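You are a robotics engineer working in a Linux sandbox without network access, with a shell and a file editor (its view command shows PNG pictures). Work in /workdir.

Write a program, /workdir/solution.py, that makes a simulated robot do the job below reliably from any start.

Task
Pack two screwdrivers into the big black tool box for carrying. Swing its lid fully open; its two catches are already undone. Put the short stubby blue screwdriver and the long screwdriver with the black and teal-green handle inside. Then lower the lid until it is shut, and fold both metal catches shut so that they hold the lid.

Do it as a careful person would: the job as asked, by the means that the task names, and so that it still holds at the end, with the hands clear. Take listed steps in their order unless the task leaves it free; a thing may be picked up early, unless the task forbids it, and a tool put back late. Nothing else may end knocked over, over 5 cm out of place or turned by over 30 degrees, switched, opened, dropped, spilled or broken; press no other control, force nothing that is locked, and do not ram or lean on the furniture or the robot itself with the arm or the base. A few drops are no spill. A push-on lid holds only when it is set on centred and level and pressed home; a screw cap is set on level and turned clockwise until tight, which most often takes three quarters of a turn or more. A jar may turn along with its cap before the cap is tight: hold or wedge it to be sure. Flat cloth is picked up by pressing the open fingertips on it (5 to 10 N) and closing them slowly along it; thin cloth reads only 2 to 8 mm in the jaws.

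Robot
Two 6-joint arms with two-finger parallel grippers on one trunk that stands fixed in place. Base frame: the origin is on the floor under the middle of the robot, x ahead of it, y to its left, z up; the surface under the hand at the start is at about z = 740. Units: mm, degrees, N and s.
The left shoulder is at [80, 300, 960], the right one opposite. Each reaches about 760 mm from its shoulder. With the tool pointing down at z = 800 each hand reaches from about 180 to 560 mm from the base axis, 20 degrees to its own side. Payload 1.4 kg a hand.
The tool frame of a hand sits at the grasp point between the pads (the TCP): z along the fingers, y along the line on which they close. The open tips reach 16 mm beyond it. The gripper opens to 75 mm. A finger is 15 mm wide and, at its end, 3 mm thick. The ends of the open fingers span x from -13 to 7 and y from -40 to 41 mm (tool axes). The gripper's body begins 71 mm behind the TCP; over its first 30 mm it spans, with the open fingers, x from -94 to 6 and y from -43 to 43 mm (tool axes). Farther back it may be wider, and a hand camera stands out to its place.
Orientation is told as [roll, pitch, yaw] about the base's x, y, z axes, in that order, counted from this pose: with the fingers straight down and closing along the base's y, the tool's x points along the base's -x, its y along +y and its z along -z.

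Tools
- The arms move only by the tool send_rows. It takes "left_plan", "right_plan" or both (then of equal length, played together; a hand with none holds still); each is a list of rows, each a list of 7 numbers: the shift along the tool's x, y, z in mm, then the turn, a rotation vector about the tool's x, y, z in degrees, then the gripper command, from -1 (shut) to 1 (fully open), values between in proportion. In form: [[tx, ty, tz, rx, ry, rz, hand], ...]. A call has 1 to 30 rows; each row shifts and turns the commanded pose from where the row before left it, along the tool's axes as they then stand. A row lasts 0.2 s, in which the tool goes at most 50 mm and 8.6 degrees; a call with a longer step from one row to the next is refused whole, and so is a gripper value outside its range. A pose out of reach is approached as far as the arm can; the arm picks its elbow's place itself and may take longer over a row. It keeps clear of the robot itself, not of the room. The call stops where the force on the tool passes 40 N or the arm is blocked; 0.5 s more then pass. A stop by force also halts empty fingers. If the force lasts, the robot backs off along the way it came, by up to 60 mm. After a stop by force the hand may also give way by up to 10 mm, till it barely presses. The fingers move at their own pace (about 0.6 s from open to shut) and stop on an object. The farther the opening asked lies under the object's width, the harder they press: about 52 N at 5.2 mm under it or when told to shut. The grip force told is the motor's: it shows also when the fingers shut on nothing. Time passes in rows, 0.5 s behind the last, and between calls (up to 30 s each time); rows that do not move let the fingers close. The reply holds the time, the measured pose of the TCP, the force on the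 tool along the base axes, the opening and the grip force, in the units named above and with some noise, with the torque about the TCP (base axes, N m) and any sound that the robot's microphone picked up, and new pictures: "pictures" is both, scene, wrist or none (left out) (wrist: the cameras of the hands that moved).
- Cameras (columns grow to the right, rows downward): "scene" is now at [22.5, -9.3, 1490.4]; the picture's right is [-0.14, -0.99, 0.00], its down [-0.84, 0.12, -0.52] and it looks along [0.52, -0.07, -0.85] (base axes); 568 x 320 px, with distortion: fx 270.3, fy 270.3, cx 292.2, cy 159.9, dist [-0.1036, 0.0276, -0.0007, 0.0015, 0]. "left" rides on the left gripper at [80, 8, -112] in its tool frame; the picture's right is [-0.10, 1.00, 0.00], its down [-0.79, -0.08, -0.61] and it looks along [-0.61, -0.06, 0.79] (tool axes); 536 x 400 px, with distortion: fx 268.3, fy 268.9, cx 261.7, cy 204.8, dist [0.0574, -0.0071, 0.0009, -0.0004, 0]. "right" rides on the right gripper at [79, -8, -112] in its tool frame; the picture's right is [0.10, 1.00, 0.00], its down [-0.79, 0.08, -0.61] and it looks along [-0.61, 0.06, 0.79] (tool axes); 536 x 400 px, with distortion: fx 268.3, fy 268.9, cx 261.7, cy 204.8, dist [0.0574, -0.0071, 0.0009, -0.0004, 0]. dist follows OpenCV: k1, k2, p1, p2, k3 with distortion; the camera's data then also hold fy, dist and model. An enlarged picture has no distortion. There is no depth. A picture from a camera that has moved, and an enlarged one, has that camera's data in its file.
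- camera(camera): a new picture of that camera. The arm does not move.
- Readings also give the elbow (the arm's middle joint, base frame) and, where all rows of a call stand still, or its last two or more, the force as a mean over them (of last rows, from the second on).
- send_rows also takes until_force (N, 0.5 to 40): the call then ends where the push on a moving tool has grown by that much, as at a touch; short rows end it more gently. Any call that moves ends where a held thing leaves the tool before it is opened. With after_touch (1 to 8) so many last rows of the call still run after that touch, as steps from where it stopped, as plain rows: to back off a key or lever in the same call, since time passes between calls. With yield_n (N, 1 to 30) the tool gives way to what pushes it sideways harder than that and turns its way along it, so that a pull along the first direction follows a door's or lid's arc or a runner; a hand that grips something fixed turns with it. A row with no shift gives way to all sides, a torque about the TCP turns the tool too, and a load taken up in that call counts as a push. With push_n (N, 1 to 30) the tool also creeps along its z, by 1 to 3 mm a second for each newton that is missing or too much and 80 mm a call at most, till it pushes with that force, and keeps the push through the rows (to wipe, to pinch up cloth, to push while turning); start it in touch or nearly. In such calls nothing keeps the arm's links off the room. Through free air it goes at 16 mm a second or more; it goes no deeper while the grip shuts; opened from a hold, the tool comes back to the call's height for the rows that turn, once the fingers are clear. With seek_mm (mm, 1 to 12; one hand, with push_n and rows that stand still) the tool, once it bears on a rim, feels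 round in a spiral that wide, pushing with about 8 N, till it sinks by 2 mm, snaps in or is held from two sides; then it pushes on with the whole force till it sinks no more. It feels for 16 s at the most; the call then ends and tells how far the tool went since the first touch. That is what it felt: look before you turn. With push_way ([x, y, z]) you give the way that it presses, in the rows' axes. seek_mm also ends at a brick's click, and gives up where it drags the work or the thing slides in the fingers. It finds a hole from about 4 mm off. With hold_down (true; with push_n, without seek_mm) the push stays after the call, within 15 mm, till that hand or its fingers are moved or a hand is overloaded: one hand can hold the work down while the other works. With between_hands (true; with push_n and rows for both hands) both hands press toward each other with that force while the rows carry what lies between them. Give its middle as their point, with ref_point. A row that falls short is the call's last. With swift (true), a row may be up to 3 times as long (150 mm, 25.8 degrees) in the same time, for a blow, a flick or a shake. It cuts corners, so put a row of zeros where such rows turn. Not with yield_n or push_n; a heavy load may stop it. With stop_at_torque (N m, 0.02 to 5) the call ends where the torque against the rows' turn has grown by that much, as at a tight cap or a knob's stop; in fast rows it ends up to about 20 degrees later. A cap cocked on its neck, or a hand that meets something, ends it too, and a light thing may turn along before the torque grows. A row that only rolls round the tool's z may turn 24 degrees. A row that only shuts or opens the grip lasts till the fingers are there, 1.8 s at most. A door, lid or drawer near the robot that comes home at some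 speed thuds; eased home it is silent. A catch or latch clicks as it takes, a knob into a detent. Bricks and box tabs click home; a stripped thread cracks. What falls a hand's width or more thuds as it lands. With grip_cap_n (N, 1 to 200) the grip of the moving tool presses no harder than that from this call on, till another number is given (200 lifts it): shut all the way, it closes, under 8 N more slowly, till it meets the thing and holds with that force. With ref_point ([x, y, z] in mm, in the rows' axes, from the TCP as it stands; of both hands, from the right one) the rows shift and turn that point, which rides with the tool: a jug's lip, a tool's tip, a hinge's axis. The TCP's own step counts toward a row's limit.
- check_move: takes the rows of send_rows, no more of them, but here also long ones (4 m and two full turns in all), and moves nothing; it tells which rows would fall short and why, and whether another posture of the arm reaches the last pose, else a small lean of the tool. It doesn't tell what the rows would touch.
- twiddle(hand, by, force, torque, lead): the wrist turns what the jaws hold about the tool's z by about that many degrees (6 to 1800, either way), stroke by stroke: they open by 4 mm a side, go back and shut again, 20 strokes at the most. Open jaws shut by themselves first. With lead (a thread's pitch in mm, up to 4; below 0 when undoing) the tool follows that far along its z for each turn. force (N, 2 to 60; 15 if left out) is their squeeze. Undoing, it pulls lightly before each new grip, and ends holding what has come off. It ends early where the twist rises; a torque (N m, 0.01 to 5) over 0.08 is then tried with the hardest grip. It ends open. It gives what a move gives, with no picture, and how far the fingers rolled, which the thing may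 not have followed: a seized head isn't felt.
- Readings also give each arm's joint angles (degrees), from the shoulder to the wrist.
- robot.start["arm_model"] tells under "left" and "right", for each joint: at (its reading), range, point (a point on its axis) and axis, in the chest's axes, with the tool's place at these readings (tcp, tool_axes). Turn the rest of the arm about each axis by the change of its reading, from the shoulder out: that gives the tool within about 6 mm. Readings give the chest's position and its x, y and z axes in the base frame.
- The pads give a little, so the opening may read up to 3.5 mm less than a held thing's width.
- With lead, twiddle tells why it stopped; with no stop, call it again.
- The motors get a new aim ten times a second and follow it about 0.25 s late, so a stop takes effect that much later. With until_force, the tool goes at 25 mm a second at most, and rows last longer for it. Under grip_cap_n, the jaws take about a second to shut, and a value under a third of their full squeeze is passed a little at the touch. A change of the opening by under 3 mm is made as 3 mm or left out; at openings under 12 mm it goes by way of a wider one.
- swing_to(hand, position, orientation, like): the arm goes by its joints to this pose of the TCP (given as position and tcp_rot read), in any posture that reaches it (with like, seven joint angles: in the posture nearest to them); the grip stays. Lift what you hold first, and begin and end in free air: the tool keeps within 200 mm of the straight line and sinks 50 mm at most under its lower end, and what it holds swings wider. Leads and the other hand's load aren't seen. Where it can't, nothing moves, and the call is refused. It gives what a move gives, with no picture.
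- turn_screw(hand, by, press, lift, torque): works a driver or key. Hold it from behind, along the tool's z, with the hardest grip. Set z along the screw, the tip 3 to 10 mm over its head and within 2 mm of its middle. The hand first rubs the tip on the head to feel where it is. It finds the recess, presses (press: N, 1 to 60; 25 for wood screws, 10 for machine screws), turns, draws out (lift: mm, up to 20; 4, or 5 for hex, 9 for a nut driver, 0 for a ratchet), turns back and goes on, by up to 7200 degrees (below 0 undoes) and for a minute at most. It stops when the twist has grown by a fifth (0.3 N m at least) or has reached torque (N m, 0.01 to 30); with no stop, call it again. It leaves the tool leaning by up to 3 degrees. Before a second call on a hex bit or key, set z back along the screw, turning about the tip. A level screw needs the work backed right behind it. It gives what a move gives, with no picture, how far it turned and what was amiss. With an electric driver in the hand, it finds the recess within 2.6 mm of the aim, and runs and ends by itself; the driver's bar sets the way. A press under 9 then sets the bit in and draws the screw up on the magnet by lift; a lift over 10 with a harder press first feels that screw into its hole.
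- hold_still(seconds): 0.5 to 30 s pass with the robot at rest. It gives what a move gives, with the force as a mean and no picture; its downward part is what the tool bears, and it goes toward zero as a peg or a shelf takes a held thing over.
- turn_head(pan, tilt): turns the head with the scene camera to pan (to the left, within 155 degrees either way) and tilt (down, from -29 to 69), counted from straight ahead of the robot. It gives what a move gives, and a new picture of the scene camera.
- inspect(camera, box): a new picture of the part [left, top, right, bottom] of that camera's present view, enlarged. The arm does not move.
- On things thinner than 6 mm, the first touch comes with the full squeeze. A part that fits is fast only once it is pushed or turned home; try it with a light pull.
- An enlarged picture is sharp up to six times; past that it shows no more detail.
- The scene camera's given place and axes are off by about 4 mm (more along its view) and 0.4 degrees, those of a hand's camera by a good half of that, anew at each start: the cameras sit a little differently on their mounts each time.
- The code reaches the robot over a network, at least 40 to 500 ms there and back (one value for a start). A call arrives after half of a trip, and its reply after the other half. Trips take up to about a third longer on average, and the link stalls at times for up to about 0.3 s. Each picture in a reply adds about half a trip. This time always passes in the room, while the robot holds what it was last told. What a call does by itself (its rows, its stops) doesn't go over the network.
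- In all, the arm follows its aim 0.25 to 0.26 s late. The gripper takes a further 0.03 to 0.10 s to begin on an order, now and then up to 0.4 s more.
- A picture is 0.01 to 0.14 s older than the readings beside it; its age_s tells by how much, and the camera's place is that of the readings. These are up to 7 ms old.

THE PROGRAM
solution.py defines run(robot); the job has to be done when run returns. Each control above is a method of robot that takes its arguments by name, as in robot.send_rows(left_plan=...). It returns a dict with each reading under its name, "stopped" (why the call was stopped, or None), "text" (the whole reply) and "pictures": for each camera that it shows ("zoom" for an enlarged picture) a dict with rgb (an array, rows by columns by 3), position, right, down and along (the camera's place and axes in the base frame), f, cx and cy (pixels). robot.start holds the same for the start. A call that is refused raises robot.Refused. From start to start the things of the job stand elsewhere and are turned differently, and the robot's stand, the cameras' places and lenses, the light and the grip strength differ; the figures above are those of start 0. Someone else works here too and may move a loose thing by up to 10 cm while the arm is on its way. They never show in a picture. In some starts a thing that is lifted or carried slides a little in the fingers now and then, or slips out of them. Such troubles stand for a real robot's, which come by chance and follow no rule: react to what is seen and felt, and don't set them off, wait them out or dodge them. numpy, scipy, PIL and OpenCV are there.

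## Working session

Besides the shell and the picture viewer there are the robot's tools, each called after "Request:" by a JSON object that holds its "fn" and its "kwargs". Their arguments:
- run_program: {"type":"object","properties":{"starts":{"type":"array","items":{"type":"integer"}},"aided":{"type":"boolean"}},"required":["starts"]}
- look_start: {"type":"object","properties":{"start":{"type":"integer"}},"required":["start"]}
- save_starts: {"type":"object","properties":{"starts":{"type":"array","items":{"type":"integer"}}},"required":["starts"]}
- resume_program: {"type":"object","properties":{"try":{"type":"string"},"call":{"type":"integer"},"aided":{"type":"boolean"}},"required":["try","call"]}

Start 0 reads:
time_s: 0.0
left_position: [398.3, 301.2, 886.0]
left_tcp_rot: [-0.1, -0.4, 0.0]
left_ft_force: [0.2, 0.4, -1.0]
left_moment: [0.0, 0.0, -0.01]
left_grip_width: 74.9
left_finger_force: 0.0
left_joint angles: [-0.2, 26.6, 0.0, 93.2, 59.9, 89.9, -0.3]
left_elbow: [198.1, 301.0, 1196.0]
right_position: [397.8, -298.4, 884.6]
right_tcp_rot: [0.4, -0.3, 0.3]
right_ft_force: [-0.5, -0.5, -0.1]
right_moment: [0.01, -0.01, 0.02]
right_grip_width: 74.9
right_finger_force: 0.0
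right_joint angles: [0.1, 26.7, 0.0, 93.3, 59.7, 89.6, -0.3]
right_elbow: [198.9, -300.2, 1195.9]
chest position: [-0.1, 0.1, 960.1]
chest axes: [[1.0, 0.0, 0.0], [0.0, 1.0, 0.0], [0.0, 0.0, 1.0]]
head pan, tilt: [-7.8, 58.4]
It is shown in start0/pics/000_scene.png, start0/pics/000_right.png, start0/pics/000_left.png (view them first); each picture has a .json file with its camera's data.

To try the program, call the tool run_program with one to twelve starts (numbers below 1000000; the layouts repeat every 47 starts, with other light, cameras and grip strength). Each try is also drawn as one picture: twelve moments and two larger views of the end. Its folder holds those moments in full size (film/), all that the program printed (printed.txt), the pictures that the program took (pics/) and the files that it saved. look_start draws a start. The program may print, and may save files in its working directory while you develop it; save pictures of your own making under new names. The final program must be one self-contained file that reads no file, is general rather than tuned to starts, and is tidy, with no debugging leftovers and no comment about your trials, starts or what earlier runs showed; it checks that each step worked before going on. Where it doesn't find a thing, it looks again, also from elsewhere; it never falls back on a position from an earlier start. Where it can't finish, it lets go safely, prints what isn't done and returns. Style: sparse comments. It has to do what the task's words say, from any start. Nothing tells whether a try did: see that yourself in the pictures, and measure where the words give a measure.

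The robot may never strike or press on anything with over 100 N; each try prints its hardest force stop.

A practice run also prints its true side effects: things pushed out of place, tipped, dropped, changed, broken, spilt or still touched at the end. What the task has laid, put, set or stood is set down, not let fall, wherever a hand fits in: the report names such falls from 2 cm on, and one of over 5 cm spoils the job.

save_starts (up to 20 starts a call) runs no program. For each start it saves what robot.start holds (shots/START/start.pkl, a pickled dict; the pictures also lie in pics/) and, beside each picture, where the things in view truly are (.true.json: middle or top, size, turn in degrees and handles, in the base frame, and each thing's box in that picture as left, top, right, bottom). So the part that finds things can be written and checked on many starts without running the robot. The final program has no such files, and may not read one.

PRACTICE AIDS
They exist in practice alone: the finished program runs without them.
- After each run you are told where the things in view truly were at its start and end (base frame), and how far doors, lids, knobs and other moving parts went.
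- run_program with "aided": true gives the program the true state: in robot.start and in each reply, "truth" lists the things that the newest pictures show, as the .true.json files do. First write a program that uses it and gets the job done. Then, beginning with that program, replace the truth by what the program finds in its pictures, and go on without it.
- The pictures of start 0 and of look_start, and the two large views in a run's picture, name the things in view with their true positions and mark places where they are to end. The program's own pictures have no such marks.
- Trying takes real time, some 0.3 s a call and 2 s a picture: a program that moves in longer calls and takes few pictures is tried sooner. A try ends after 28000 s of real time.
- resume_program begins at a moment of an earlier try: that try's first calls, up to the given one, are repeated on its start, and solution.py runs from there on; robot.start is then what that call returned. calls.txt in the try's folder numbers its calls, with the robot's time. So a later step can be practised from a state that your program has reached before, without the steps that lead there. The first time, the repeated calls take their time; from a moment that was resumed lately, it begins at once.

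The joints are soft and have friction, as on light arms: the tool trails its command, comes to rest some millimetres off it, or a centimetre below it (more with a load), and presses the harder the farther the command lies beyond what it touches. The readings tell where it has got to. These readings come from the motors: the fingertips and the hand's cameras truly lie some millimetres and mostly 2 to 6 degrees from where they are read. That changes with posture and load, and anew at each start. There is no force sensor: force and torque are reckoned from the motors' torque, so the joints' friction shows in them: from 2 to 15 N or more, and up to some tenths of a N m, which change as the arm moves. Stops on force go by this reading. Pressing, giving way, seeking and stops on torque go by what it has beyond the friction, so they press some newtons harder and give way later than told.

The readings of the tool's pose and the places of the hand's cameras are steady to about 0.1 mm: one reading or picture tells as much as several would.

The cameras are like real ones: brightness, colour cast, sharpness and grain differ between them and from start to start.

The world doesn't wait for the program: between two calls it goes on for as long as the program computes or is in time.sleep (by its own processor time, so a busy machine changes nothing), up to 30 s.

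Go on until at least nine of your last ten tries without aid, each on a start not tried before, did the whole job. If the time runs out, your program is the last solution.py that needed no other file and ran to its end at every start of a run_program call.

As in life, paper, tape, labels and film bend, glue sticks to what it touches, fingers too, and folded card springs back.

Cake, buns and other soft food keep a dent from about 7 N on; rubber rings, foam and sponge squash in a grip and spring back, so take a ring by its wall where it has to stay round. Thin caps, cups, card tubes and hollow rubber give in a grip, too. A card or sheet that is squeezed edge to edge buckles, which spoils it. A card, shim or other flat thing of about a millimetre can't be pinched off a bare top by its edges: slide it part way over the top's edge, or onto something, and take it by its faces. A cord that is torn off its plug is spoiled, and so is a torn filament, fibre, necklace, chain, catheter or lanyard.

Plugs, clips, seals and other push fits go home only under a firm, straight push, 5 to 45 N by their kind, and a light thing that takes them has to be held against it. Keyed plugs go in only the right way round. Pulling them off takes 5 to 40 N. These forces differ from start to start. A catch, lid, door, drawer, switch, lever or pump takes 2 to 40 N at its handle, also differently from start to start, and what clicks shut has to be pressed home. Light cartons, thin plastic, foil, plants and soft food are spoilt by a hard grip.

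```bash
cd /workdir; ls -laR . | head -50; cat start0/pics/*.json; nproc; free -g; python3 -V
```

```text
.:
total 16
drwxr-xr-x  4 agent agent 4096 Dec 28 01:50 .
drwxr-xr-x 22 root  root  4096 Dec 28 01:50 ..
drwxr-xr-x  2 agent agent 4096 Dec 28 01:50 pics
drwxr-xr-x  3 agent agent 4096 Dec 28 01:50 start0

./pics:
total 8
drwxr-xr-x 2 agent agent 4096 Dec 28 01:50 .
drwxr-xr-x 4 agent agent 4096 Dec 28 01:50 ..

./start0:
total 12
drwxr-xr-x 3 agent agent 4096 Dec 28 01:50 .
drwxr-xr-x 4 agent agent 4096 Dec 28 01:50 ..
drwxr-xr-x 2 agent agent 4096 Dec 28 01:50 pics

./start0/pics:
total 916
drwxr-xr-x 2 agent agent   4096 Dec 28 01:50 .
drwxr-xr-x 3 agent agent   4096 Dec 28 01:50 ..
-rw-r--r-- 1 agent agent    275 Jan  1  1970 000_left.json
-rw-r--r-- 1 agent agent 291787 Jan  1  1970 000_left.png
-rw-r--r-- 1 agent agent    273 Jan  1  1970 000_right.json
-rw-r--r-- 1 agent agent 324245 Jan  1  1970 000_right.png
-rw-r--r-- 1 agent agent    274 Jan  1  1970 000_scene.json
-rw-r--r-- 1 agent agent 291923 Jan  1  1970 000_scene.png
{"position": [317.8, 309.9, 997.3], "right": [0.0984, 0.9952, -0.0015], "down": [0.7826, -0.0765, 0.6179], "along": [0.6147, -0.062, -0.7863], "f": 268.3, "cx": 261.7, "cy": 204.8, "fy": 268.9, "dist": [0.0574, -0.0071, 0.0009, -0.0004, 0], "model": "radial", "age_s": 0.042}{"position": [317.3, -307.8, 994.8], "right": [-0.1029, 0.9947, 0.0067], "down": [0.7833, 0.0769, 0.617], "along": [0.6131, 0.0687, -0.787], "f": 268.3, "cx": 261.7, "cy": 204.8, "fy": 268.9, "dist": [0.0574, -0.0071, 0.0009, -0.0004, 0], "model": "radial", "age_s": 0.022}{"position": [22.5, -9.3, 1490.4], "right": [-0.1356, -0.9908, 0.0], "down": [-0.8438, 0.1155, -0.5241], "along": [0.5193, -0.0711, -0.8517], "f": 270.3, "cx": 292.2, "cy": 159.9, "fy": 270.3, "dist":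 [-0.1036, 0.0276, -0.0007, 0.0015, 0], "model": "radial", "age_s": 0.041}2
               total        used        free      shared  buff/cache   available
Mem:               3           0           3           0           0           3
Swap:              0           0           0
Python 3.13.15
```

View /workdir/start0/pics/000_scene.png

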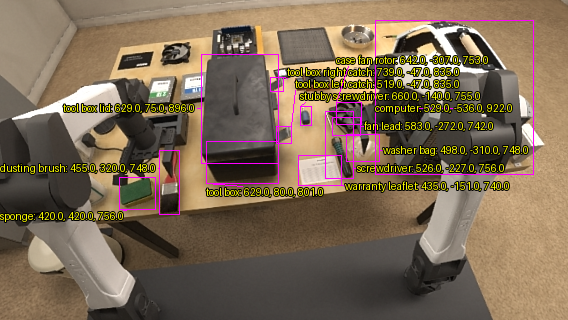

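View /workdir/start0/pics/000_right.png

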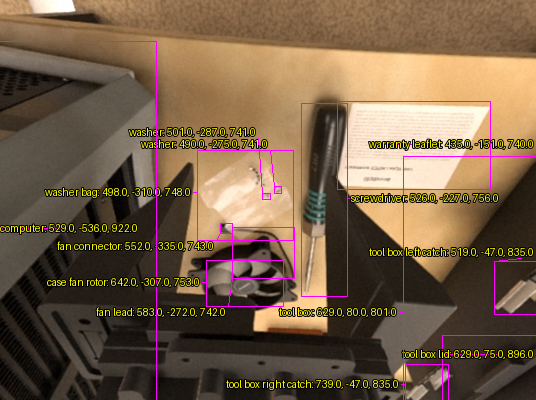

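View /workdir/start0/pics/000_left.png

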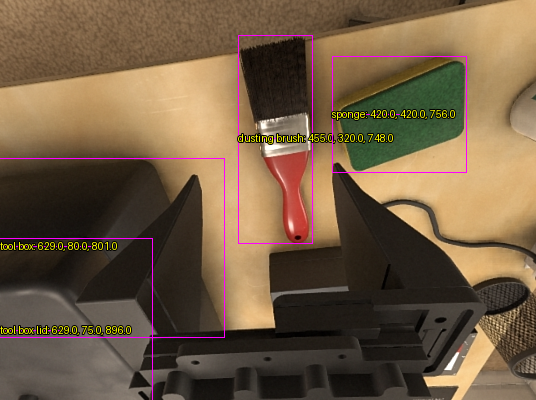

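Request:
{"fn": "save_starts", "kwargs": {"starts": [0,1,2,3,4,5,6,7,8,9,10,11,12,13,14,15,16,17,18,19]}}

```text
shots/0: start.pkl, pics/000_scene.true.json, pics/000_right.true.json, pics/000_left.true.json
shots/1: start.pkl, pics/000_scene.true.json, pics/000_right.true.json, pics/000_left.true.json
shots/2: start.pkl, pics/000_scene.true.json, pics/000_right.true.json, pics/000_left.true.json
shots/3: start.pkl, pics/000_scene.true.json, pics/000_right.true.json, pics/000_left.true.json
shots/4: start.pkl, pics/000_scene.true.json, pics/000_right.true.json, pics/000_left.true.json
shots/5: start.pkl, pics/000_scene.true.json, pics/000_right.true.json, pics/000_left.true.json
shots/6: start.pkl, pics/000_scene.true.json, pics/000_right.true.json, pics/000_left.true.json
shots/7: start.pkl, pics/000_scene.true.json, pics/000_right.true.json, pics/000_left.true.json
shots/8: start.pkl, pics/000_scene.true.json, pics/000_right.true.json, pics/000_left.true.json
shots/9: start.pkl, pics/000_scene.true.json, pics/000_right.true.json, pics/000_left.true.json
shots/10: start.pkl, pics/000_scene.true.json, pics/000_right.true.json, pics/000_left.true.json
shots/11: start.pkl, pics/000_scene.true.json, pics/000_right.true.json, pics/000_left.true.json
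shots/12: start.pkl, pics/000_scene.true.json, pics/000_right.true.json, pics/000_left.true.json
shots/13: start.pkl, pics/000_scene.true.json, pics/000_right.true.json, pics/000_left.true.json
shots/14: start.pkl, pics/000_scene.true.json, pics/000_right.true.json, pics/000_left.true.json
shots/15: start.pkl, pics/000_scene.true.json, pics/000_right.true.json, pics/000_left.true.json
shots/16: start.pkl, pics/000_scene.true.json, pics/000_right.true.json, pics/000_left.true.json
shots/17: start.pkl, pics/000_scene.true.json, pics/000_right.true.json, pics/000_left.true.json
shots/18: start.pkl, pics/000_scene.true.json, pics/000_right.true.json, pics/000_left.true.json
shots/19: start.pkl, pics/000_scene.true.json, pics/000_right.true.json, pics/000_left.true.json
```

Request:
{"fn": "look_start", "kwargs": {"start": 1}}

```text
time_s: 0.0
left_position: [397.2, 300.6, 885.0]
left_tcp_rot: [-0.5, -0.1, 0.0]
left_ft_force: [-0.3, 0.6, 0.0]
left_moment: [0.02, -0.02, 0.01]
left_grip_width: 75.0
left_finger_force: 0.0
left_joint angles: [-0.3, 26.7, 0.0, 93.3, 60.0, 89.5, -0.3]
left_elbow: [199.1, 300.8, 1196.0]
right_position: [496.3, -297.1, 876.8]
right_tcp_rot: [0.4, -0.2, 0.5]
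right_ft_force: [-0.2, -0.5, 0.1]
right_moment: [0.0, -0.02, 0.02]
right_grip_width: 75.0
right_finger_force: 0.1
right_joint angles: [0.3, 51.8, 0.0, 53.3, 74.7, 89.6, -0.3]
right_elbow: [287.0, -299.0, 1123.1]
chest position: [-0.0, 0.0, 960.1]
chest axes: [[1.0, 0.0, 0.0], [0.0, 1.0, 0.0], [0.0, 0.0, 1.0]]
head pan, tilt: [1.8, 48.3]
pictures: runs/002_start1/pics/000_scene.png, runs/002_start1/pics/000_right.png, runs/002_start1/pics/000_left.png
```

Request:
{"fn": "save_starts", "kwargs": {"starts": [20,21,22,23,24,25,26,27,28,29,30,31,32,33,34,35,36,37,38,39]}}

```text
shots/20: start.pkl, pics/000_scene.true.json, pics/000_right.true.json, pics/000_left.true.json
shots/21: start.pkl, pics/000_scene.true.json, pics/000_right.true.json, pics/000_left.true.json
shots/22: start.pkl, pics/000_scene.true.json, pics/000_right.true.json, pics/000_left.true.json
shots/23: start.pkl, pics/000_scene.true.json, pics/000_right.true.json, pics/000_left.true.json
shots/24: start.pkl, pics/000_scene.true.json, pics/000_right.true.json, pics/000_left.true.json
shots/25: start.pkl, pics/000_scene.true.json, pics/000_right.true.json, pics/000_left.true.json
shots/26: start.pkl, pics/000_scene.true.json, pics/000_right.true.json, pics/000_left.true.json
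shots/27: start.pkl, pics/000_scene.true.json, pics/000_right.true.json, pics/000_left.true.json
shots/28: start.pkl, pics/000_scene.true.json, pics/000_right.true.json, pics/000_left.true.json
shots/29: start.pkl, pics/000_scene.true.json, pics/000_right.true.json, pics/000_left.true.json
shots/30: start.pkl, pics/000_scene.true.json, pics/000_right.true.json, pics/000_left.true.json
shots/31: start.pkl, pics/000_scene.true.json, pics/000_right.true.json, pics/000_left.true.json
shots/32: start.pkl, pics/000_scene.true.json, pics/000_right.true.json, pics/000_left.true.json
shots/33: start.pkl, pics/000_scene.true.json, pics/000_right.true.json, pics/000_left.true.json
shots/34: start.pkl, pics/000_scene.true.json, pics/000_right.true.json, pics/000_left.true.json
shots/35: start.pkl, pics/000_scene.true.json, pics/000_right.true.json, pics/000_left.true.json
shots/36: start.pkl, pics/000_scene.true.json, pics/000_right.true.json, pics/000_left.true.json
shots/37: start.pkl, pics/000_scene.true.json, pics/000_right.true.json, pics/000_left.true.json
shots/38: start.pkl, pics/000_scene.true.json, pics/000_right.true.json, pics/000_left.true.json
shots/39: start.pkl, pics/000_scene.true.json, pics/000_right.true.json, pics/000_left.true.json
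```

Request:
{"fn": "save_starts", "kwargs": {"starts": [40,41,42,43,44,45,46]}}

```text
shots/40: start.pkl, pics/000_scene.true.json, pics/000_right.true.json, pics/000_left.true.json
shots/41: start.pkl, pics/000_scene.true.json, pics/000_right.true.json, pics/000_left.true.json
shots/42: start.pkl, pics/000_scene.true.json, pics/000_right.true.json, pics/000_left.true.json
shots/43: start.pkl, pics/000_scene.true.json, pics/000_right.true.json, pics/000_left.true.json
shots/44: start.pkl, pics/000_scene.true.json, pics/000_right.true.json, pics/000_left.true.json
shots/45: start.pkl, pics/000_scene.true.json, pics/000_right.true.json, pics/000_left.true.json
shots/46: start.pkl, pics/000_scene.true.json, pics/000_right.true.json, pics/000_left.true.json
```

```bash
cd /workdir; ls shots/0 shots/0/pics; cat shots/0/pics/000_scene.true.json; python3 -c "
import pickle
s=pickle.load(open('shots/0/start.pkl','rb'))
for k,v in s.items():
    if k=='pictures':
        for c,p in v.items(): print(c,{a:(b if a!='rgb' else b.shape) for a,b in p.items()})
    else: print(k,repr(v))
"; pip list 2>/dev/null
```

```text
shots/0:
pics
start.pkl

shots/0/pics:
000_left.json
000_left.png
000_left.true.json
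000_right.json
000_right.png
000_right.true.json
000_scene.json
000_scene.png
000_scene.true.json
{"time_s": 0.0, "things": [{"name": "tool box lid", "centre": [629.0, 75.0, 896.0], "handles": [[629.0, -37.0, 868.0]], "moves": "turns", "axis": [-1.0, 0.0, 0.0], "pivot": [629.0, 182.0, 864.0], "now": -0.0, "shut_open": [0.0, 105.0], "box": [201, 54, 278, 163]}, {"name": "stubby screwdriver", "centre": [660.0, -140.0, 755.0], "size": [30.0, 30.0, 80.0], "yaw": 90.0, "tilt": 90, "foot_top_z": [740.0, 770.0], "box": [300, 106, 311, 125]}, {"name": "tool box", "centre": [629.0, 80.0, 801.0], "size": [400.0, 200.0, 123.0], "yaw": 0.0, "tilt": 0, "foot_top_z": [740.0, 863.0], "box": [206, 141, 278, 183]}, {"name": "screwdriver", "centre": [526.0, -227.0, 756.0], "size": [32.0, 32.0, 274.0], "yaw": 94.0, "tilt": 89, "foot_top_z": [739.0, 774.0], "box": [325, 111, 353, 178]}, {"name": "tool box left catch", "centre": [519.0, -47.0, 835.0], "handles": [[519.0, -70.0, 847.0]], "moves": "turns", "axis": [1.0, 0.0, 0.0], "pivot": [519.0, -21.0, 829.0], "now": 60.0, "shut_open": [0.0, 60.0], "box": [276, 126, 291, 143]}, {"name": "tool box right catch", "centre": [739.0, -47.0, 835.0], "handles": [[739.0, -70.0, 847.0]], "moves": "turns", "axis": [1.0, 0.0, 0.0], "pivot": [739.0, -22.0, 829.0], "now": 60.0, "shut_open": [0.0, 60.0], "box": [270, 77, 283, 91]}, {"name": "dusting brush", "centre": [455.0, 320.0, 748.0], "size": [220.0, 51.0, 17.0], "yaw": -178.0, "tilt": 0, "foot_top_z": [740.0, 757.0], "handles": [[519.0, 322.0, 748.0]], "box": [159, 150, 179, 214]}, {"name": "washer bag", "centre": [498.0, -310.0, 748.0], "corners": [[443.0, -305.0, 741.0], [490.0, -366.0, 748.0], [553.0, -315.0, 762.0], [506.0, -254.0, 750.0]], "top_z": 762.0, "box": [346, 134, 379, 161]}, {"name": "washer",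 "centre": [490.0, -275.0, 741.0], "size": [9.0, 8.0, 1.0], "yaw": 90.0, "tilt": 0, "foot_top_z": [740.0, 741.0]}, {"name": "sponge", "centre": [420.0, 420.0, 756.0], "corners": [[379.0, 456.0, 743.0], [403.0, 369.0, 743.0], [461.0, 384.0, 743.0], [437.0, 471.0, 769.0]], "top_z": 772.0, "box": [119, 177, 155, 209]}, {"name": "washer", "centre": [501.0, -287.0, 741.0], "size": [9.0, 8.0, 1.0], "yaw": 90.0, "tilt": 0, "foot_top_z": [740.0, 741.0]}, {"name": "warranty leaflet", "centre": [435.0, -151.0, 740.0], "corners": [[388.0, -90.0, 740.0], [391.0, -215.0, 741.0], [481.0, -213.0, 740.0], [478.0, -88.0, 740.0]], "top_z": 741.0, "own_corners": [[481.0, -213.0, 740.0], [478.0, -88.0, 740.0], [388.0, -90.0, 740.0], [391.0, -215.0, 741.0]], "lies_open": 1.0, "box": [298, 155, 341, 185]}, {"name": "fan connector", "centre": [552.0, -335.0, 743.0], "size": [10.0, 7.0, 14.0], "yaw": 173.0, "tilt": 90, "foot_top_z": [740.0, 747.0]}, {"name": "fan lead", "centre": [583.0, -272.0, 742.0], "corners": [[553.0, -328.0, 743.0], [553.0, -328.0, 743.0], [639.0, -237.0, 746.0], [639.0, -237.0, 746.0]], "top_z": 746.0, "box": [332, 117, 360, 135]}, {"name": "computer", "centre": [529.0, -536.0, 922.0], "size": [291.0, 385.0, 364.0], "yaw": 85.0, "tilt": 0, "foot_top_z": [740.0, 1103.0], "handles": [[526.0, -535.0, 1092.0]], "box": [375, 20, 533, 174]}, {"name": "case fan rotor", "centre": [642.0, -307.0, 753.0], "moves": "turns", "axis": [0.0, 0.0, 1.0], "pivot": [642.0, -307.0, 740.0], "now": -0.0, "shut_open": [0.0, 360.0], "box": [336, 102, 361, 124]}]}stopped None
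text 'time_s: 0.0\nleft_position: [398.3, 301.2, 886.0]\nleft_tcp_rot: [-0.1, -0.4, 0.0]\nleft_ft_force: [0.2, 0.4, -1.0]\nleft_moment: [0.0, 0.0, -0.01]\nleft_grip_width: 74.9\nleft_finger_force: 0.0\nleft_joint angles: [-0.2, 26.6, 0.0, 93.2, 59.9, 89.9, -0.3]\nleft_elbow: [198.1, 301.0, 1196.0]\nright_position: [397.8, -298.4, 884.6]\nright_tcp_rot: [0.4, -0.3, 0.3]\nright_ft_force: [-0.5, -0.5, -0.1]\nright_moment: [0.01, -0.01, 0.02]\nright_grip_width: 74.9\nright_finger_force: 0.0\nright_joint angles: [0.1, 26.7, 0.0, 93.3, 59.7, 89.6, -0.3]\nright_elbow: [198.9, -300.2, 1195.9]\nchest position: [-0.1, 0.1, 960.1]\nchest axes: [[1.0, 0.0, 0.0], [0.0, 1.0, 0.0], [0.0, 0.0, 1.0]]\nhead pan, tilt: [-7.8, 58.4]'
time_s 0.0
left_position [398.3, 301.2, 886.0]
left_tcp_rot [-0.1, -0.4, 0.0]
left_ft_force [0.2, 0.4, -1.0]
left_moment [0.0, 0.0, -0.01]
left_grip_width 74.9
left_finger_force 0.0
left_joint angles [-0.2, 26.6, 0.0, 93.2, 59.9, 89.9, -0.3]
left_elbow [198.1, 301.0, 1196.0]
right_position [397.8, -298.4, 884.6]
right_tcp_rot [0.4, -0.3, 0.3]
right_ft_force [-0.5, -0.5, -0.1]
right_moment [0.01, -0.01, 0.02]
right_grip_width 74.9
right_finger_force 0.0
right_joint angles [0.1, 26.7, 0.0, 93.3, 59.7, 89.6, -0.3]
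right_elbow [198.9, -300.2, 1195.9]
chest position [-0.1, 0.1, 960.1]
chest axes [[1.0, 0.0, 0.0], [0.0, 1.0, 0.0], [0.0, 0.0, 1.0]]
head pan, tilt [-7.8, 58.4]
scene {'position': array([  22.5,   -9.3, 1490.4]), 'right': array([-0.1356, -0.9908,  0.    ]), 'down': array([-0.8438,  0.1155, -0.5241]), 'along': array([ 0.5193, -0.0711, -0.8517]), 'f': 270.3, 'cx': 292.2, 'cy': 159.9, 'fy': 270.3, 'dist': array([-0.1036,  0.0276, -0.0007,  0.0015,  0.    ]), 'model': 'radial', 'age_s': 0.041, 'rgb': (320, 568, 3)}
right {'position': array([ 317.3, -307.8,  994.8]), 'right': array([-0.1029,  0.9947,  0.0067]), 'down': array([0.7833, 0.0769, 0.617 ]), 'along': array([ 0.6131,  0.0687, -0.787 ]), 'f': 268.3, 'cx': 261.7, 'cy': 204.8, 'fy': 268.9, 'dist': array([ 0.0574, -0.0071,  0.0009, -0.0004,  0.    ]), 'model': 'radial', 'age_s': 0.022, 'rgb': (400, 536, 3)}
left {'position': array([317.8, 309.9, 997.3]), 'right': array([ 0.0984,  0.9952, -0.0015]), 'down': array([ 0.7826, -0.0765,  0.6179]), 'along': array([ 0.6147, -0.062 , -0.7863]), 'f': 268.3, 'cx': 261.7, 'cy': 204.8, 'fy': 268.9, 'dist': array([ 0.0574, -0.0071,  0.0009, -0.0004,  0.    ]), 'model': 'radial', 'age_s': 0.042, 'rgb': (400, 536, 3)}
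arm_model {'left': {'at': [-0.23, 26.6, 0.0, 93.16, 59.86, 89.9, -0.26], 'range': [[-148.0, 173.0], [-88.0, 118.0], [0.0, 0.0], [2.0, 175.0], [-88.0, 88.0], [2.0, 178.0], [-118.0, 118.0]], 'point': [[60.0, 300.0, -40.9], [80.0, 300.1, 0.0], [80.0, 300.1, 0.0], [198.2, 300.5, 236.1], [440.7, 301.5, 166.5], [480.7, 301.7, 92.8], [441.4, 301.5, 57.2]], 'axis': [[0.0, 0.0, -1.0], [-0.004, 1.0, 0.0], [0.0, 0.0, 0.0], [-0.004, 1.0, 0.0], [-0.004, 1.0, 0.0], [1.0, 0.004, 0.0065], [-0.0065, 0.0016, 1.0]], 'slides': [False, False, False, False, False, False, False], 'tcp': [398.3, 301.3, -74.1], 'tool_axes': [[-1.0, 0.0005, -0.0065], [0.0005, 1.0, -0.0016], [0.0065, -0.0016, -1.0]]}, 'right': {'at': [0.09, 26.73, 0.0, 93.34, 59.67, 89.56, -0.26], 'range': [[-148.0, 173.0], [-88.0, 118.0], [0.0, 0.0], [2.0, 175.0], [-88.0, 88.0], [2.0, 178.0], [-118.0, 118.0]], 'point': [[60.0, -300.0, -40.9], [80.0, -299.9, 0.0], [80.0, -299.9, 0.0], [198.7, -299.8, 235.8], [440.8, -299.4, 165.0], [480.7, -299.4, 91.2], [441.3, -299.1, 55.7]], 'axis': [[0.0, 0.0, 1.0], [-0.0015, 1.0, 0.0], [0.0, 0.0, 0.0], [-0.0015, 1.0, 0.0], [-0.0015, 1.0, 0.0], [-1.0, -0.0015, -0.0046], [0.0046, 0.0077, -1.0]], 'slides': [False, False, False, False, False, False, False], 'tcp': [397.9, -298.4, -75.5], 'tool_axes': [[-1.0, -0.006, -0.0047], [-0.0061, 1.0, 0.0077], [0.0046, 0.0077, -1.0]]}}
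```

```bash
cd /workdir; cat > tab.py <<'E'
import json,pickle
import numpy as np
names=set()
for i in range(47):
    T={}
    for c in ['scene','left','right']:
        for t in json.load(open(f'shots/{i}/pics/000_{c}.true.json'))['things']:
            T.setdefault(t['name'],t)
    s=pickle.load(open(f'shots/{i}/start.pkl','rb'))
    names|=set(T)
    def f(n):
        t=T.get(n)
        if not t: return 'NONE'
        return f"{t['centre']} y{t.get('yaw')} {t.get('size')}"
    print(i,'box',f('tool box'),'| stub',f('stubby screwdriver'),'| long',f('screwdriver'))
    print('     comp',f('computer'),'lid',T['tool box lid']['axis'],T['tool box lid']['pivot'],T['tool box lid']['shut_open'],[ (T[k]['now']) for k in T if 'catch' in k], s['left_position'],s['right_position'],s['head pan, tilt'],s['chest position'])
print(names)
E
python3 tab.py; pip list 2>/dev/null
```

```text
0 box [629.0, 80.0, 801.0] y0.0 [400.0, 200.0, 123.0] | stub [660.0, -140.0, 755.0] y90.0 [30.0, 30.0, 80.0] | long [526.0, -227.0, 756.0] y94.0 [32.0, 32.0, 274.0]
     comp [529.0, -536.0, 922.0] y85.0 [291.0, 385.0, 364.0] lid [-1.0, 0.0, 0.0] [629.0, 182.0, 864.0] [0.0, 105.0] [60.0, 60.0] [398.3, 301.2, 886.0] [397.8, -298.4, 884.6] [-7.8, 58.4] [-0.1, 0.1, 960.1]
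1 box [576.0, 88.0, 801.0] y-5.0 [400.0, 200.0, 123.0] | stub [610.0, -90.0, 755.0] y90.0 [30.0, 30.0, 80.0] | long [476.0, -177.0, 756.0] y94.0 [32.0, 32.0, 274.0]
     comp [479.0, -486.0, 922.0] y85.0 [291.0, 385.0, 364.0] lid [-1.0, 0.09, 0.0] [585.0, 190.0, 864.0] [0.0, 105.0] [60.0, 60.0] [397.2, 300.6, 885.0] [496.3, -297.1, 876.8] [1.8, 48.3] [-0.0, 0.0, 960.1]
2 box [621.0, 107.0, 801.0] y-10.0 [400.0, 200.0, 123.0] | stub [660.0, -90.0, 755.0] y90.0 [30.0, 30.0, 80.0] | long [526.0, -177.0, 756.0] y94.0 [32.0, 32.0, 274.0]
     comp [529.0, -486.0, 922.0] y85.0 [291.0, 385.0, 364.0] lid [-0.98, 0.18, 0.0] [639.0, 207.0, 864.0] [0.0, 105.0] [60.0, 60.0] [399.0, 299.4, 886.3] [388.8, -223.1, 884.8] [-13.5, 63.1] [0.1, 0.1, 959.9]
3 box [688.0, 71.0, 801.0] y174.0 [400.0, 200.0, 123.0] | stub [610.0, -140.0, 755.0] y90.0 [30.0, 30.0, 80.0] | long [476.0, -227.0, 756.0] y94.0 [32.0, 32.0, 274.0]
     comp [479.0, -536.0, 922.0] y85.0 [291.0, 385.0, 364.0] lid [0.99, -0.11, 0.0] [677.0, -30.0, 864.0] [0.0, 105.0] [60.0, 60.0] [398.9, 301.6, 884.9] [393.9, -301.4, 884.5] [-13.4, 46.1] [0.1, -0.1, 959.7]
4 box [631.0, 40.0, 801.0] y174.0 [400.0, 200.0, 123.0] | stub [660.0, -140.0, 755.0] y90.0 [30.0, 30.0, 80.0] | long [526.0, -227.0, 756.0] y94.0 [32.0, 32.0, 274.0]
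     comp [529.0, -536.0, 922.0] y85.0 [291.0, 385.0, 364.0] lid [1.0, -0.1, 0.0] [621.0, -61.0, 864.0] [0.0, 105.0] [60.0, 60.0] [396.8, 299.3, 884.8] [398.9, -297.7, 884.3] [21.0, 56.5] [0.1, 0.1, 959.9]
5 box [547.0, 84.0, 801.0] y-176.0 [400.0, 200.0, 123.0] | stub [560.0, -140.0, 755.0] y90.0 [30.0, 30.0, 80.0] | long [426.0, -227.0, 756.0] y94.0 [32.0, 32.0, 274.0]
     comp NONE lid [1.0, 0.07, 0.0] [555.0, -18.0, 864.0] [0.0, 105.0] [60.0, 60.0] [397.2, 299.4, 884.6] [394.5, -297.6, 884.0] [0.8, 53.9] [0.1, 0.1, 960.1]
6 box [528.0, 82.0, 801.0] y4.0 [400.0, 200.0, 123.0] | stub [560.0, -140.0, 755.0] y90.0 [30.0, 30.0, 80.0] | long [426.0, -227.0, 756.0] y94.0 [32.0, 32.0, 274.0]
     comp NONE lid [-1.0, -0.08, 0.0] [520.0, 184.0, 864.0] [0.0, 105.0] [60.0, 60.0] [398.2, 300.1, 885.2] [397.9, -299.8, 884.6] [-19.8, 52.1] [0.0, 0.0, 959.9]
7 box [560.0, 77.0, 801.0] y-175.0 [400.0, 200.0, 123.0] | stub [560.0, -140.0, 755.0] y90.0 [30.0, 30.0, 80.0] | long [426.0, -227.0, 756.0] y94.0 [32.0, 32.0, 274.0]
     comp NONE lid [1.0, 0.09, 0.0] [569.0, -25.0, 864.0] [0.0, 105.0] [60.0, 60.0] [397.7, 300.8, 885.0] [394.4, -298.3, 884.2] [-19.8, 62.6] [0.0, 0.2, 960.0]
8 box [636.0, 33.0, 801.0] y-4.0 [400.0, 200.0, 123.0] | stub [660.0, -190.0, 755.0] y90.0 [30.0, 30.0, 80.0] | long [526.0, -277.0, 756.0] y94.0 [32.0, 32.0, 274.0]
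     comp NONE lid [-1.0, 0.07, 0.0] [643.0, 135.0, 864.0] [0.0, 105.0] [60.0, 60.0] [396.9, 298.2, 885.2] [397.0, -302.9, 884.3] [-4.1, 45.8] [-0.0, 0.0, 960.1]
9 box [684.0, 14.0, 801.0] y-177.0 [400.0, 200.0, 123.0] | stub [660.0, -190.0, 755.0] y90.0 [30.0, 30.0, 80.0] | long [526.0, -277.0, 756.0] y94.0 [32.0, 32.0, 274.0]
     comp NONE lid [1.0, 0.05, 0.0] [689.0, -88.0, 864.0] [0.0, 105.0] [60.0, 60.0] [396.4, 301.0, 884.7] [397.0, -299.3, 884.5] [-3.8, 47.5] [-0.0, -0.3, 960.0]
10 box [640.0, 95.0, 801.0] y178.0 [400.0, 200.0, 123.0] | stub [660.0, -90.0, 755.0] y90.0 [30.0, 30.0, 80.0] | long [526.0, -177.0, 756.0] y94.0 [32.0, 32.0, 274.0]
     comp [529.0, -486.0, 922.0] y85.0 [291.0, 385.0, 364.0] lid [1.0, -0.04, 0.0] [636.0, -7.0, 864.0] [0.0, 105.0] [60.0, 60.0] [394.9, 297.8, 886.7] [387.6, -224.5, 884.9] [-5.5, 44.0] [0.1, 0.2, 960.0]
11 box [651.0, 81.0, 801.0] y-175.0 [400.0, 200.0, 123.0] | stub [610.0, -140.0, 755.0] y90.0 [30.0, 30.0, 80.0] | long [476.0, -227.0, 756.0] y94.0 [32.0, 32.0, 274.0]
     comp [479.0, -536.0, 922.0] y85.0 [291.0, 385.0, 364.0] lid [1.0, 0.08, 0.0] [659.0, -21.0, 864.0] [0.0, 105.0] [60.0, 60.0] [396.0, 299.0, 884.9] [398.3, -299.4, 884.5] [-9.8, 53.6] [0.0, 0.0, 960.1]
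12 box [623.0, 31.0, 801.0] y2.0 [400.0, 200.0, 123.0] | stub [660.0, -140.0, 755.0] y90.0 [30.0, 30.0, 80.0] | long [526.0, -227.0, 756.0] y94.0 [32.0, 32.0, 274.0]
     comp [529.0, -536.0, 922.0] y85.0 [291.0, 385.0, 364.0] lid [-1.0, -0.03, 0.0] [620.0, 133.0, 864.0] [0.0, 105.0] [60.0, 60.0] [396.8, 300.7, 885.6] [397.6, -298.8, 884.1] [0.8, 52.3] [-0.2, 0.1, 960.0]
13 box [583.0, 71.0, 801.0] y180.0 [400.0, 200.0, 123.0] | stub [510.0, -140.0, 755.0] y90.0 [30.0, 30.0, 80.0] | long [376.0, -227.0, 756.0] y94.0 [32.0, 32.0, 274.0]
     comp NONE lid [1.0, -0.01, 0.0] [582.0, -31.0, 864.0] [0.0, 105.0] [60.0, 60.0] [398.2, 303.2, 885.9] [398.4, -297.1, 884.6] [-12.8, 51.6] [-0.0, 0.2, 960.1]
14 box [603.0, 24.0, 801.0] y-3.0 [400.0, 200.0, 123.0] | stub [610.0, -140.0, 755.0] y90.0 [30.0, 30.0, 80.0] | long [476.0, -227.0, 756.0] y94.0 [32.0, 32.0, 274.0]
     comp [479.0, -536.0, 922.0] y85.0 [291.0, 385.0, 364.0] lid [-1.0, 0.05, 0.0] [608.0, 126.0, 864.0] [0.0, 105.0] [60.0, 60.0] [399.5, 299.7, 885.3] [397.0, -299.1, 884.1] [-15.6, 54.8] [0.2, 0.0, 960.1]
15 box [520.0, 77.0, 801.0] y176.0 [400.0, 200.0, 123.0] | stub [510.0, -140.0, 755.0] y90.0 [30.0, 30.0, 80.0] | long [376.0, -227.0, 756.0] y94.0 [32.0, 32.0, 274.0]
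     comp NONE lid [1.0, -0.07, 0.0] [513.0, -25.0, 864.0] [0.0, 105.0] [60.0, 60.0] [398.3, 299.5, 885.5] [398.1, -299.8, 884.4] [9.3, 56.1] [-0.0, 0.1, 960.0]
16 box [631.0, 123.0, 801.0] y-177.0 [400.0, 200.0, 123.0] | stub [610.0, -90.0, 755.0] y90.0 [30.0, 30.0, 80.0] | long [476.0, -177.0, 756.0] y94.0 [32.0, 32.0, 274.0]
     comp [479.0, -486.0, 922.0] y85.0 [291.0, 385.0, 364.0] lid [1.0, 0.06, 0.0] [637.0, 21.0, 864.0] [0.0, 105.0] [60.0, 60.0] [396.2, 299.0, 887.7] [499.8, -296.9, 882.3] [11.8, 57.1] [-0.0, -0.1, 960.1]
17 box [600.0, -6.0, 801.0] y173.0 [400.0, 200.0, 123.0] | stub [610.0, -190.0, 755.0] y90.0 [30.0, 30.0, 80.0] | long [476.0, -277.0, 756.0] y94.0 [32.0, 32.0, 274.0]
     comp NONE lid [0.99, -0.12, 0.0] [588.0, -107.0, 864.0] [0.0, 105.0] [60.0, 60.0] [399.3, 297.2, 885.5] [397.5, -298.8, 884.4] [-10.9, 48.4] [0.0, 0.1, 960.3]
18 box [591.0, 47.0, 801.0] y6.0 [400.0, 200.0, 123.0] | stub [610.0, -140.0, 755.0] y90.0 [30.0, 30.0, 80.0] | long [476.0, -227.0, 756.0] y94.0 [32.0, 32.0, 274.0]
     comp [479.0, -536.0, 922.0] y85.0 [291.0, 385.0, 364.0] lid [-1.0, -0.1, 0.0] [581.0, 149.0, 864.0] [0.0, 105.0] [60.0, 60.0] [398.0, 300.6, 885.6] [397.5, -300.8, 884.7] [-4.1, 45.0] [-0.1, -0.0, 960.1]
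19 box [570.0, 58.0, 801.0] y177.0 [400.0, 200.0, 123.0] | stub [610.0, -140.0, 755.0] y90.0 [30.0, 30.0, 80.0] | long [476.0, -227.0, 756.0] y94.0 [32.0, 32.0, 274.0]
     comp [479.0, -536.0, 922.0] y85.0 [291.0, 385.0, 364.0] lid [1.0, -0.05, 0.0] [565.0, -44.0, 864.0] [0.0, 105.0] [60.0, 60.0] [395.0, 300.7, 890.5] [398.2, -299.2, 884.6] [16.8, 54.8] [-0.1, -0.1, 959.9]
20 box [578.0, 61.0, 801.0] y0.0 [400.0, 200.0, 123.0] | stub [610.0, -140.0, 755.0] y90.0 [30.0, 30.0, 80.0] | long [476.0, -227.0, 756.0] y94.0 [32.0, 32.0, 274.0]
     comp [479.0, -536.0, 922.0] y85.0 [291.0, 385.0, 364.0] lid [-1.0, 0.01, 0.0] [579.0, 163.0, 864.0] [0.0, 105.0] [60.0, 60.0] [397.3, 299.1, 885.2] [397.4, -302.8, 884.3] [-12.8, 47.0] [0.1, -0.1, 960.0]
21 box [576.0, 9.0, 801.0] y-1.0 [400.0, 200.0, 123.0] | stub [610.0, -190.0, 755.0] y90.0 [30.0, 30.0, 80.0] | long [476.0, -277.0, 756.0] y94.0 [32.0, 32.0, 274.0]
     comp NONE lid [-1.0, 0.03, 0.0] [579.0, 111.0, 864.0] [0.0, 105.0] [60.0, 60.0] [397.2, 299.5, 885.4] [399.4, -297.5, 884.2] [-3.6, 48.0] [0.0, 0.1, 960.0]
22 box [547.0, 137.0, 801.0] y0.0 [400.0, 200.0, 123.0] | stub [560.0, -90.0, 755.0] y90.0 [30.0, 30.0, 80.0] | long [426.0, -177.0, 756.0] y94.0 [32.0, 32.0, 274.0]
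     comp NONE lid [-1.0, 0.01, 0.0] [548.0, 239.0, 864.0] [0.0, 105.0] [60.0, 60.0] [396.2, 299.3, 886.8] [388.8, -221.7, 885.7] [11.0, 52.7] [0.1, -0.0, 960.0]
23 box [631.0, -16.0, 801.0] y1.0 [400.0, 200.0, 123.0] | stub [660.0, -190.0, 755.0] y90.0 [30.0, 30.0, 80.0] | long [526.0, -277.0, 756.0] y94.0 [32.0, 32.0, 274.0]
     comp NONE lid [-1.0, -0.02, 0.0] [629.0, 86.0, 864.0] [0.0, 105.0] [60.0, 60.0] [396.9, 303.1, 886.1] [397.5, -300.5, 884.6] [-17.2, 56.4] [-0.1, 0.0, 959.9]
24 box [549.0, -2.0, 801.0] y178.0 [400.0, 200.0, 123.0] | stub [560.0, -190.0, 755.0] y90.0 [30.0, 30.0, 80.0] | long [426.0, -277.0, 756.0] y94.0 [32.0, 32.0, 274.0]
     comp NONE lid [1.0, -0.03, 0.0] [546.0, -104.0, 864.0] [0.0, 105.0] [60.0, 60.0] [396.8, 297.4, 884.9] [397.0, -299.3, 884.2] [15.7, 65.3] [0.1, 0.1, 959.9]
25 box [542.0, 84.0, 801.0] y3.0 [400.0, 200.0, 123.0] | stub [560.0, -140.0, 755.0] y90.0 [30.0, 30.0, 80.0] | long [426.0, -227.0, 756.0] y94.0 [32.0, 32.0, 274.0]
     comp NONE lid [-1.0, -0.05, 0.0] [537.0, 186.0, 864.0] [0.0, 105.0] [60.0, 60.0] [397.1, 302.9, 885.3] [398.6, -298.9, 884.5] [-9.8, 64.1] [0.1, -0.1, 959.9]
26 box [542.0, 85.0, 801.0] y-1.0 [400.0, 200.0, 123.0] | stub [560.0, -90.0, 755.0] y90.0 [30.0, 30.0, 80.0] | long [426.0, -177.0, 756.0] y94.0 [32.0, 32.0, 274.0]
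     comp NONE lid [-1.0, 0.01, 0.0] [543.0, 187.0, 864.0] [0.0, 105.0] [60.0, 60.0] [394.0, 300.7, 892.2] [388.3, -221.6, 875.6] [24.7, 56.0] [0.2, 0.0, 959.9]
27 box [595.0, 67.0, 801.0] y-179.0 [400.0, 200.0, 123.0] | stub [610.0, -90.0, 755.0] y90.0 [30.0, 30.0, 80.0] | long [476.0, -177.0, 756.0] y94.0 [32.0, 32.0, 274.0]
     comp [479.0, -486.0, 922.0] y85.0 [291.0, 385.0, 364.0] lid [1.0, 0.02, 0.0] [597.0, -35.0, 864.0] [0.0, 105.0] [60.0, 60.0] [397.8, 303.1, 884.9] [498.8, -297.3, 877.6] [14.8, 57.3] [-0.1, 0.0, 959.9]
28 box [576.0, 52.0, 801.0] y-3.0 [400.0, 200.0, 123.0] | stub [610.0, -140.0, 755.0] y90.0 [30.0, 30.0, 80.0] | long [476.0, -227.0, 756.0] y94.0 [32.0, 32.0, 274.0]
     comp [479.0, -536.0, 922.0] y85.0 [291.0, 385.0, 364.0] lid [-1.0, 0.05, 0.0] [581.0, 154.0, 864.0] [0.0, 105.0] [60.0, 60.0] [395.9, 297.6, 889.1] [397.8, -299.0, 884.2] [-12.7, 60.2] [-0.0, -0.1, 959.8]
29 box [592.0, 100.0, 801.0] y0.0 [400.0, 200.0, 123.0] | stub [560.0, -140.0, 755.0] y90.0 [30.0, 30.0, 80.0] | long [426.0, -227.0, 756.0] y94.0 [32.0, 32.0, 274.0]
     comp NONE lid [-1.0, 0.0, 0.0] [592.0, 202.0, 864.0] [0.0, 105.0] [60.0, 60.0] [395.9, 297.3, 886.9] [397.7, -297.6, 884.2] [-2.8, 56.8] [0.0, -0.1, 960.1]
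30 box [629.0, 36.0, 801.0] y-177.0 [400.0, 200.0, 123.0] | stub [660.0, -190.0, 755.0] y90.0 [30.0, 30.0, 80.0] | long [526.0, -277.0, 756.0] y94.0 [32.0, 32.0, 274.0]
     comp NONE lid [1.0, 0.05, 0.0] [634.0, -66.0, 864.0] [0.0, 105.0] [60.0, 60.0] [399.8, 298.9, 885.1] [397.1, -299.9, 884.2] [14.4, 47.4] [0.0, -0.0, 959.9]
31 box [613.0, 1.0, 801.0] y-174.0 [400.0, 200.0, 123.0] | stub [660.0, -190.0, 755.0] y90.0 [30.0, 30.0, 80.0] | long [526.0, -277.0, 756.0] y94.0 [32.0, 32.0, 274.0]
     comp NONE lid [0.99, 0.1, 0.0] [623.0, -100.0, 864.0] [0.0, 105.0] [60.0, 60.0] [398.1, 299.4, 885.0] [394.3, -300.0, 884.1] [-19.9, 47.4] [0.0, 0.2, 960.2]
32 box [603.0, 101.0, 801.0] y172.0 [400.0, 200.0, 123.0] | stub [610.0, -90.0, 755.0] y90.0 [30.0, 30.0, 80.0] | long [476.0, -177.0, 756.0] y94.0 [32.0, 32.0, 274.0]
     comp [479.0, -486.0, 922.0] y85.0 [291.0, 385.0, 364.0] lid [0.99, -0.14, 0.0] [589.0, 0.0, 864.0] [0.0, 105.0] [60.0, 60.0] [398.9, 300.2, 884.9] [498.6, -296.8, 877.6] [-16.2, 53.2] [0.1, -0.1, 960.0]
33 box [540.0, 79.0, 801.0] y-5.0 [400.0, 200.0, 123.0] | stub [560.0, -90.0, 755.0] y90.0 [30.0, 30.0, 80.0] | long [426.0, -177.0, 756.0] y94.0 [32.0, 32.0, 274.0]
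     comp NONE lid [-1.0, 0.08, 0.0] [548.0, 181.0, 864.0] [0.0, 105.0] [60.0, 60.0] [396.8, 302.5, 884.5] [389.3, -221.5, 876.1] [-4.3, 54.8] [-0.0, -0.0, 960.0]
34 box [561.0, 128.0, 801.0] y4.0 [400.0, 200.0, 123.0] | stub [610.0, -90.0, 755.0] y90.0 [30.0, 30.0, 80.0] | long [476.0, -177.0, 756.0] y94.0 [32.0, 32.0, 274.0]
     comp [479.0, -486.0, 922.0] y85.0 [291.0, 385.0, 364.0] lid [-1.0, -0.07, 0.0] [554.0, 230.0, 864.0] [0.0, 105.0] [60.0, 60.0] [399.6, 302.2, 884.5] [498.7, -297.8, 876.5] [11.1, 49.0] [-0.1, -0.0, 959.8]
35 box [586.0, 66.0, 801.0] y-179.0 [400.0, 200.0, 123.0] | stub [610.0, -90.0, 755.0] y90.0 [30.0, 30.0, 80.0] | long [476.0, -177.0, 756.0] y94.0 [32.0, 32.0, 274.0]
     comp [479.0, -486.0, 922.0] y85.0 [291.0, 385.0, 364.0] lid [1.0, 0.01, 0.0] [587.0, -36.0, 864.0] [0.0, 105.0] [60.0, 60.0] [393.8, 301.4, 891.6] [497.7, -299.2, 877.2] [19.2, 59.2] [-0.2, 0.1, 960.0]
36 box [628.0, 82.0, 801.0] y1.0 [400.0, 200.0, 123.0] | stub [560.0, -140.0, 755.0] y90.0 [30.0, 30.0, 80.0] | long [426.0, -227.0, 756.0] y94.0 [32.0, 32.0, 274.0]
     comp NONE lid [-1.0, -0.02, 0.0] [626.0, 184.0, 864.0] [0.0, 105.0] [60.0, 60.0] [399.5, 299.1, 885.9] [398.8, -299.4, 884.8] [3.4, 57.5] [0.0, 0.0, 959.8]
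37 box [570.0, 126.0, 801.0] y-6.0 [400.0, 200.0, 123.0] | stub [560.0, -90.0, 755.0] y90.0 [30.0, 30.0, 80.0] | long [426.0, -177.0, 756.0] y94.0 [32.0, 32.0, 274.0]
     comp NONE lid [-0.99, 0.1, 0.0] [580.0, 227.0, 864.0] [0.0, 105.0] [60.0, 60.0] [395.7, 299.3, 888.8] [389.5, -221.3, 885.6] [1.8, 48.3] [0.0, -0.1, 960.3]
38 box [640.0, 36.0, 801.0] y-7.0 [400.0, 200.0, 123.0] | stub [660.0, -140.0, 755.0] y90.0 [30.0, 30.0, 80.0] | long [526.0, -227.0, 756.0] y94.0 [32.0, 32.0, 274.0]
     comp [529.0, -536.0, 922.0] y85.0 [291.0, 385.0, 364.0] lid [-0.99, 0.12, 0.0] [653.0, 137.0, 864.0] [0.0, 105.0] [60.0, 60.0] [398.2, 298.2, 885.8] [393.5, -298.7, 884.6] [10.8, 56.1] [0.2, -0.0, 960.2]
39 box [545.0, 149.0, 801.0] y-1.0 [400.0, 200.0, 123.0] | stub [560.0, -90.0, 755.0] y90.0 [30.0, 30.0, 80.0] | long [426.0, -177.0, 756.0] y94.0 [32.0, 32.0, 274.0]
     comp NONE lid [-1.0, 0.01, 0.0] [546.0, 251.0, 864.0] [0.0, 105.0] [60.0, 60.0] [393.3, 299.2, 890.4] [388.9, -221.4, 875.5] [-12.5, 60.7] [0.2, 0.0, 959.9]
40 box [589.0, 27.0, 801.0] y6.0 [400.0, 200.0, 123.0] | stub [560.0, -190.0, 755.0] y90.0 [30.0, 30.0, 80.0] | long [426.0, -277.0, 756.0] y94.0 [32.0, 32.0, 274.0]
     comp NONE lid [-0.99, -0.1, 0.0] [579.0, 128.0, 864.0] [0.0, 105.0] [60.0, 60.0] [397.9, 303.0, 884.4] [398.6, -300.0, 885.4] [-18.9, 56.2] [0.0, 0.1, 960.0]
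41 box [575.0, 51.0, 801.0] y1.0 [400.0, 200.0, 123.0] | stub [610.0, -140.0, 755.0] y90.0 [30.0, 30.0, 80.0] | long [476.0, -227.0, 756.0] y94.0 [32.0, 32.0, 274.0]
     comp [479.0, -536.0, 922.0] y85.0 [291.0, 385.0, 364.0] lid [-1.0, -0.02, 0.0] [573.0, 153.0, 864.0] [0.0, 105.0] [60.0, 60.0] [398.8, 300.8, 884.7] [397.9, -299.1, 884.3] [23.1, 54.3] [-0.1, 0.1, 959.9]
42 box [595.0, 55.0, 801.0] y171.0 [400.0, 200.0, 123.0] | stub [610.0, -140.0, 755.0] y90.0 [30.0, 30.0, 80.0] | long [476.0, -227.0, 756.0] y94.0 [32.0, 32.0, 274.0]
     comp [479.0, -536.0, 922.0] y85.0 [291.0, 385.0, 364.0] lid [0.99, -0.16, 0.0] [579.0, -46.0, 864.0] [0.0, 105.0] [60.0, 60.0] [396.8, 297.9, 885.0] [397.4, -299.5, 884.1] [7.9, 55.2] [0.0, -0.1, 959.9]
43 box [521.0, 50.0, 801.0] y-169.0 [400.0, 200.0, 123.0] | stub [560.0, -140.0, 755.0] y90.0 [30.0, 30.0, 80.0] | long [426.0, -227.0, 756.0] y94.0 [32.0, 32.0, 274.0]
     comp NONE lid [0.98, 0.2, 0.0] [541.0, -50.0, 864.0] [0.0, 105.0] [60.0, 60.0] [397.2, 297.5, 885.4] [398.5, -298.3, 884.4] [8.0, 54.4] [0.0, 0.0, 959.9]
44 box [587.0, 58.0, 801.0] y-9.0 [400.0, 200.0, 123.0] | stub [610.0, -140.0, 755.0] y90.0 [30.0, 30.0, 80.0] | long [476.0, -227.0, 756.0] y94.0 [32.0, 32.0, 274.0]
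     comp [479.0, -536.0, 922.0] y85.0 [291.0, 385.0, 364.0] lid [-0.99, 0.16, 0.0] [603.0, 159.0, 864.0] [0.0, 105.0] [60.0, 60.0] [393.9, 297.2, 891.2] [396.3, -297.5, 884.1] [20.2, 56.4] [-0.2, 0.2, 960.0]
45 box [599.0, 112.0, 801.0] y11.0 [400.0, 200.0, 123.0] | stub [610.0, -90.0, 755.0] y90.0 [30.0, 30.0, 80.0] | long [476.0, -177.0, 756.0] y94.0 [32.0, 32.0, 274.0]
     comp [479.0, -486.0, 922.0] y85.0 [291.0, 385.0, 364.0] lid [-0.98, -0.19, 0.0] [580.0, 212.0, 864.0] [0.0, 105.0] [60.0, 60.0] [398.0, 302.4, 884.7] [499.8, -297.2, 882.5] [18.9, 58.0] [-0.1, -0.0, 959.8]
46 box [537.0, 35.0, 801.0] y-174.0 [400.0, 200.0, 123.0] | stub [560.0, -140.0, 755.0] y90.0 [30.0, 30.0, 80.0] | long [426.0, -227.0, 756.0] y94.0 [32.0, 32.0, 274.0]
     comp NONE lid [0.99, 0.11, 0.0] [548.0, -66.0, 864.0] [0.0, 105.0] [60.0, 60.0] [398.6, 300.1, 886.4] [397.8, -297.0, 884.9] [-18.8, 57.9] [0.2, 0.1, 960.0]
{'fan connector', 'case fan', 'supply switch', 'computer', 'dock cord', 'tool box left catch', 'spray bottle', 'sponge', 'spray bottle trigger', 'tool box lid', 'case fan rotor', 'screwdriver', 'stubby screwdriver', 'drive dock', 'washer', 'dusting brush', 'tool box', 'tool box right catch', 'warranty leaflet', 'fan lead', 'washer bag'}
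```

```bash
cd /workdir; mkdir -p v; cat > mont.py <<'E'
import sys,cv2,numpy as np
def mont(files,out,cols,scale=1.0,labels=None):
    ims=[cv2.imread(f) if isinstance(f,str) else f for f in files]
    h=max(i.shape[0] for i in ims);w=max(i.shape[1] for i in ims)
    rows=(len(ims)+cols-1)//cols
    M=np.zeros((rows*h,cols*w,3),np.uint8)
    for k,i in enumerate(ims):
        i=i.copy()
        if labels: cv2.putText(i,str(labels[k]),(4,18),0,0.6,(0,255,255),2)
        M[k//cols*h:k//cols*h+i.shape[0],k%cols*w:k%cols*w+i.shape[1]]=i
    if scale!=1: M=cv2.resize(M,None,fx=scale,fy=scale,interpolation=cv2.INTER_AREA if scale<1 else cv2.INTER_CUBIC)
    cv2.imwrite(out,M)
if __name__=='__main__':
    out=sys.argv[1];cols=int(sys.argv[2]);sc=float(sys.argv[3]);fs=sys.argv[4:]
    mont(fs,out,cols,sc,[f.split('/')[-1][:-4] for f in fs])
E
python3 -c "
from mont import mont
for k in range(4):
    r=list(range(k*12,min(47,k*12+12)))
    mont([f'shots/{i}/pics/000_scene.png' for i in r],f'v/m{k}.png',3,1,r)
"
```

```text
(no output)
```

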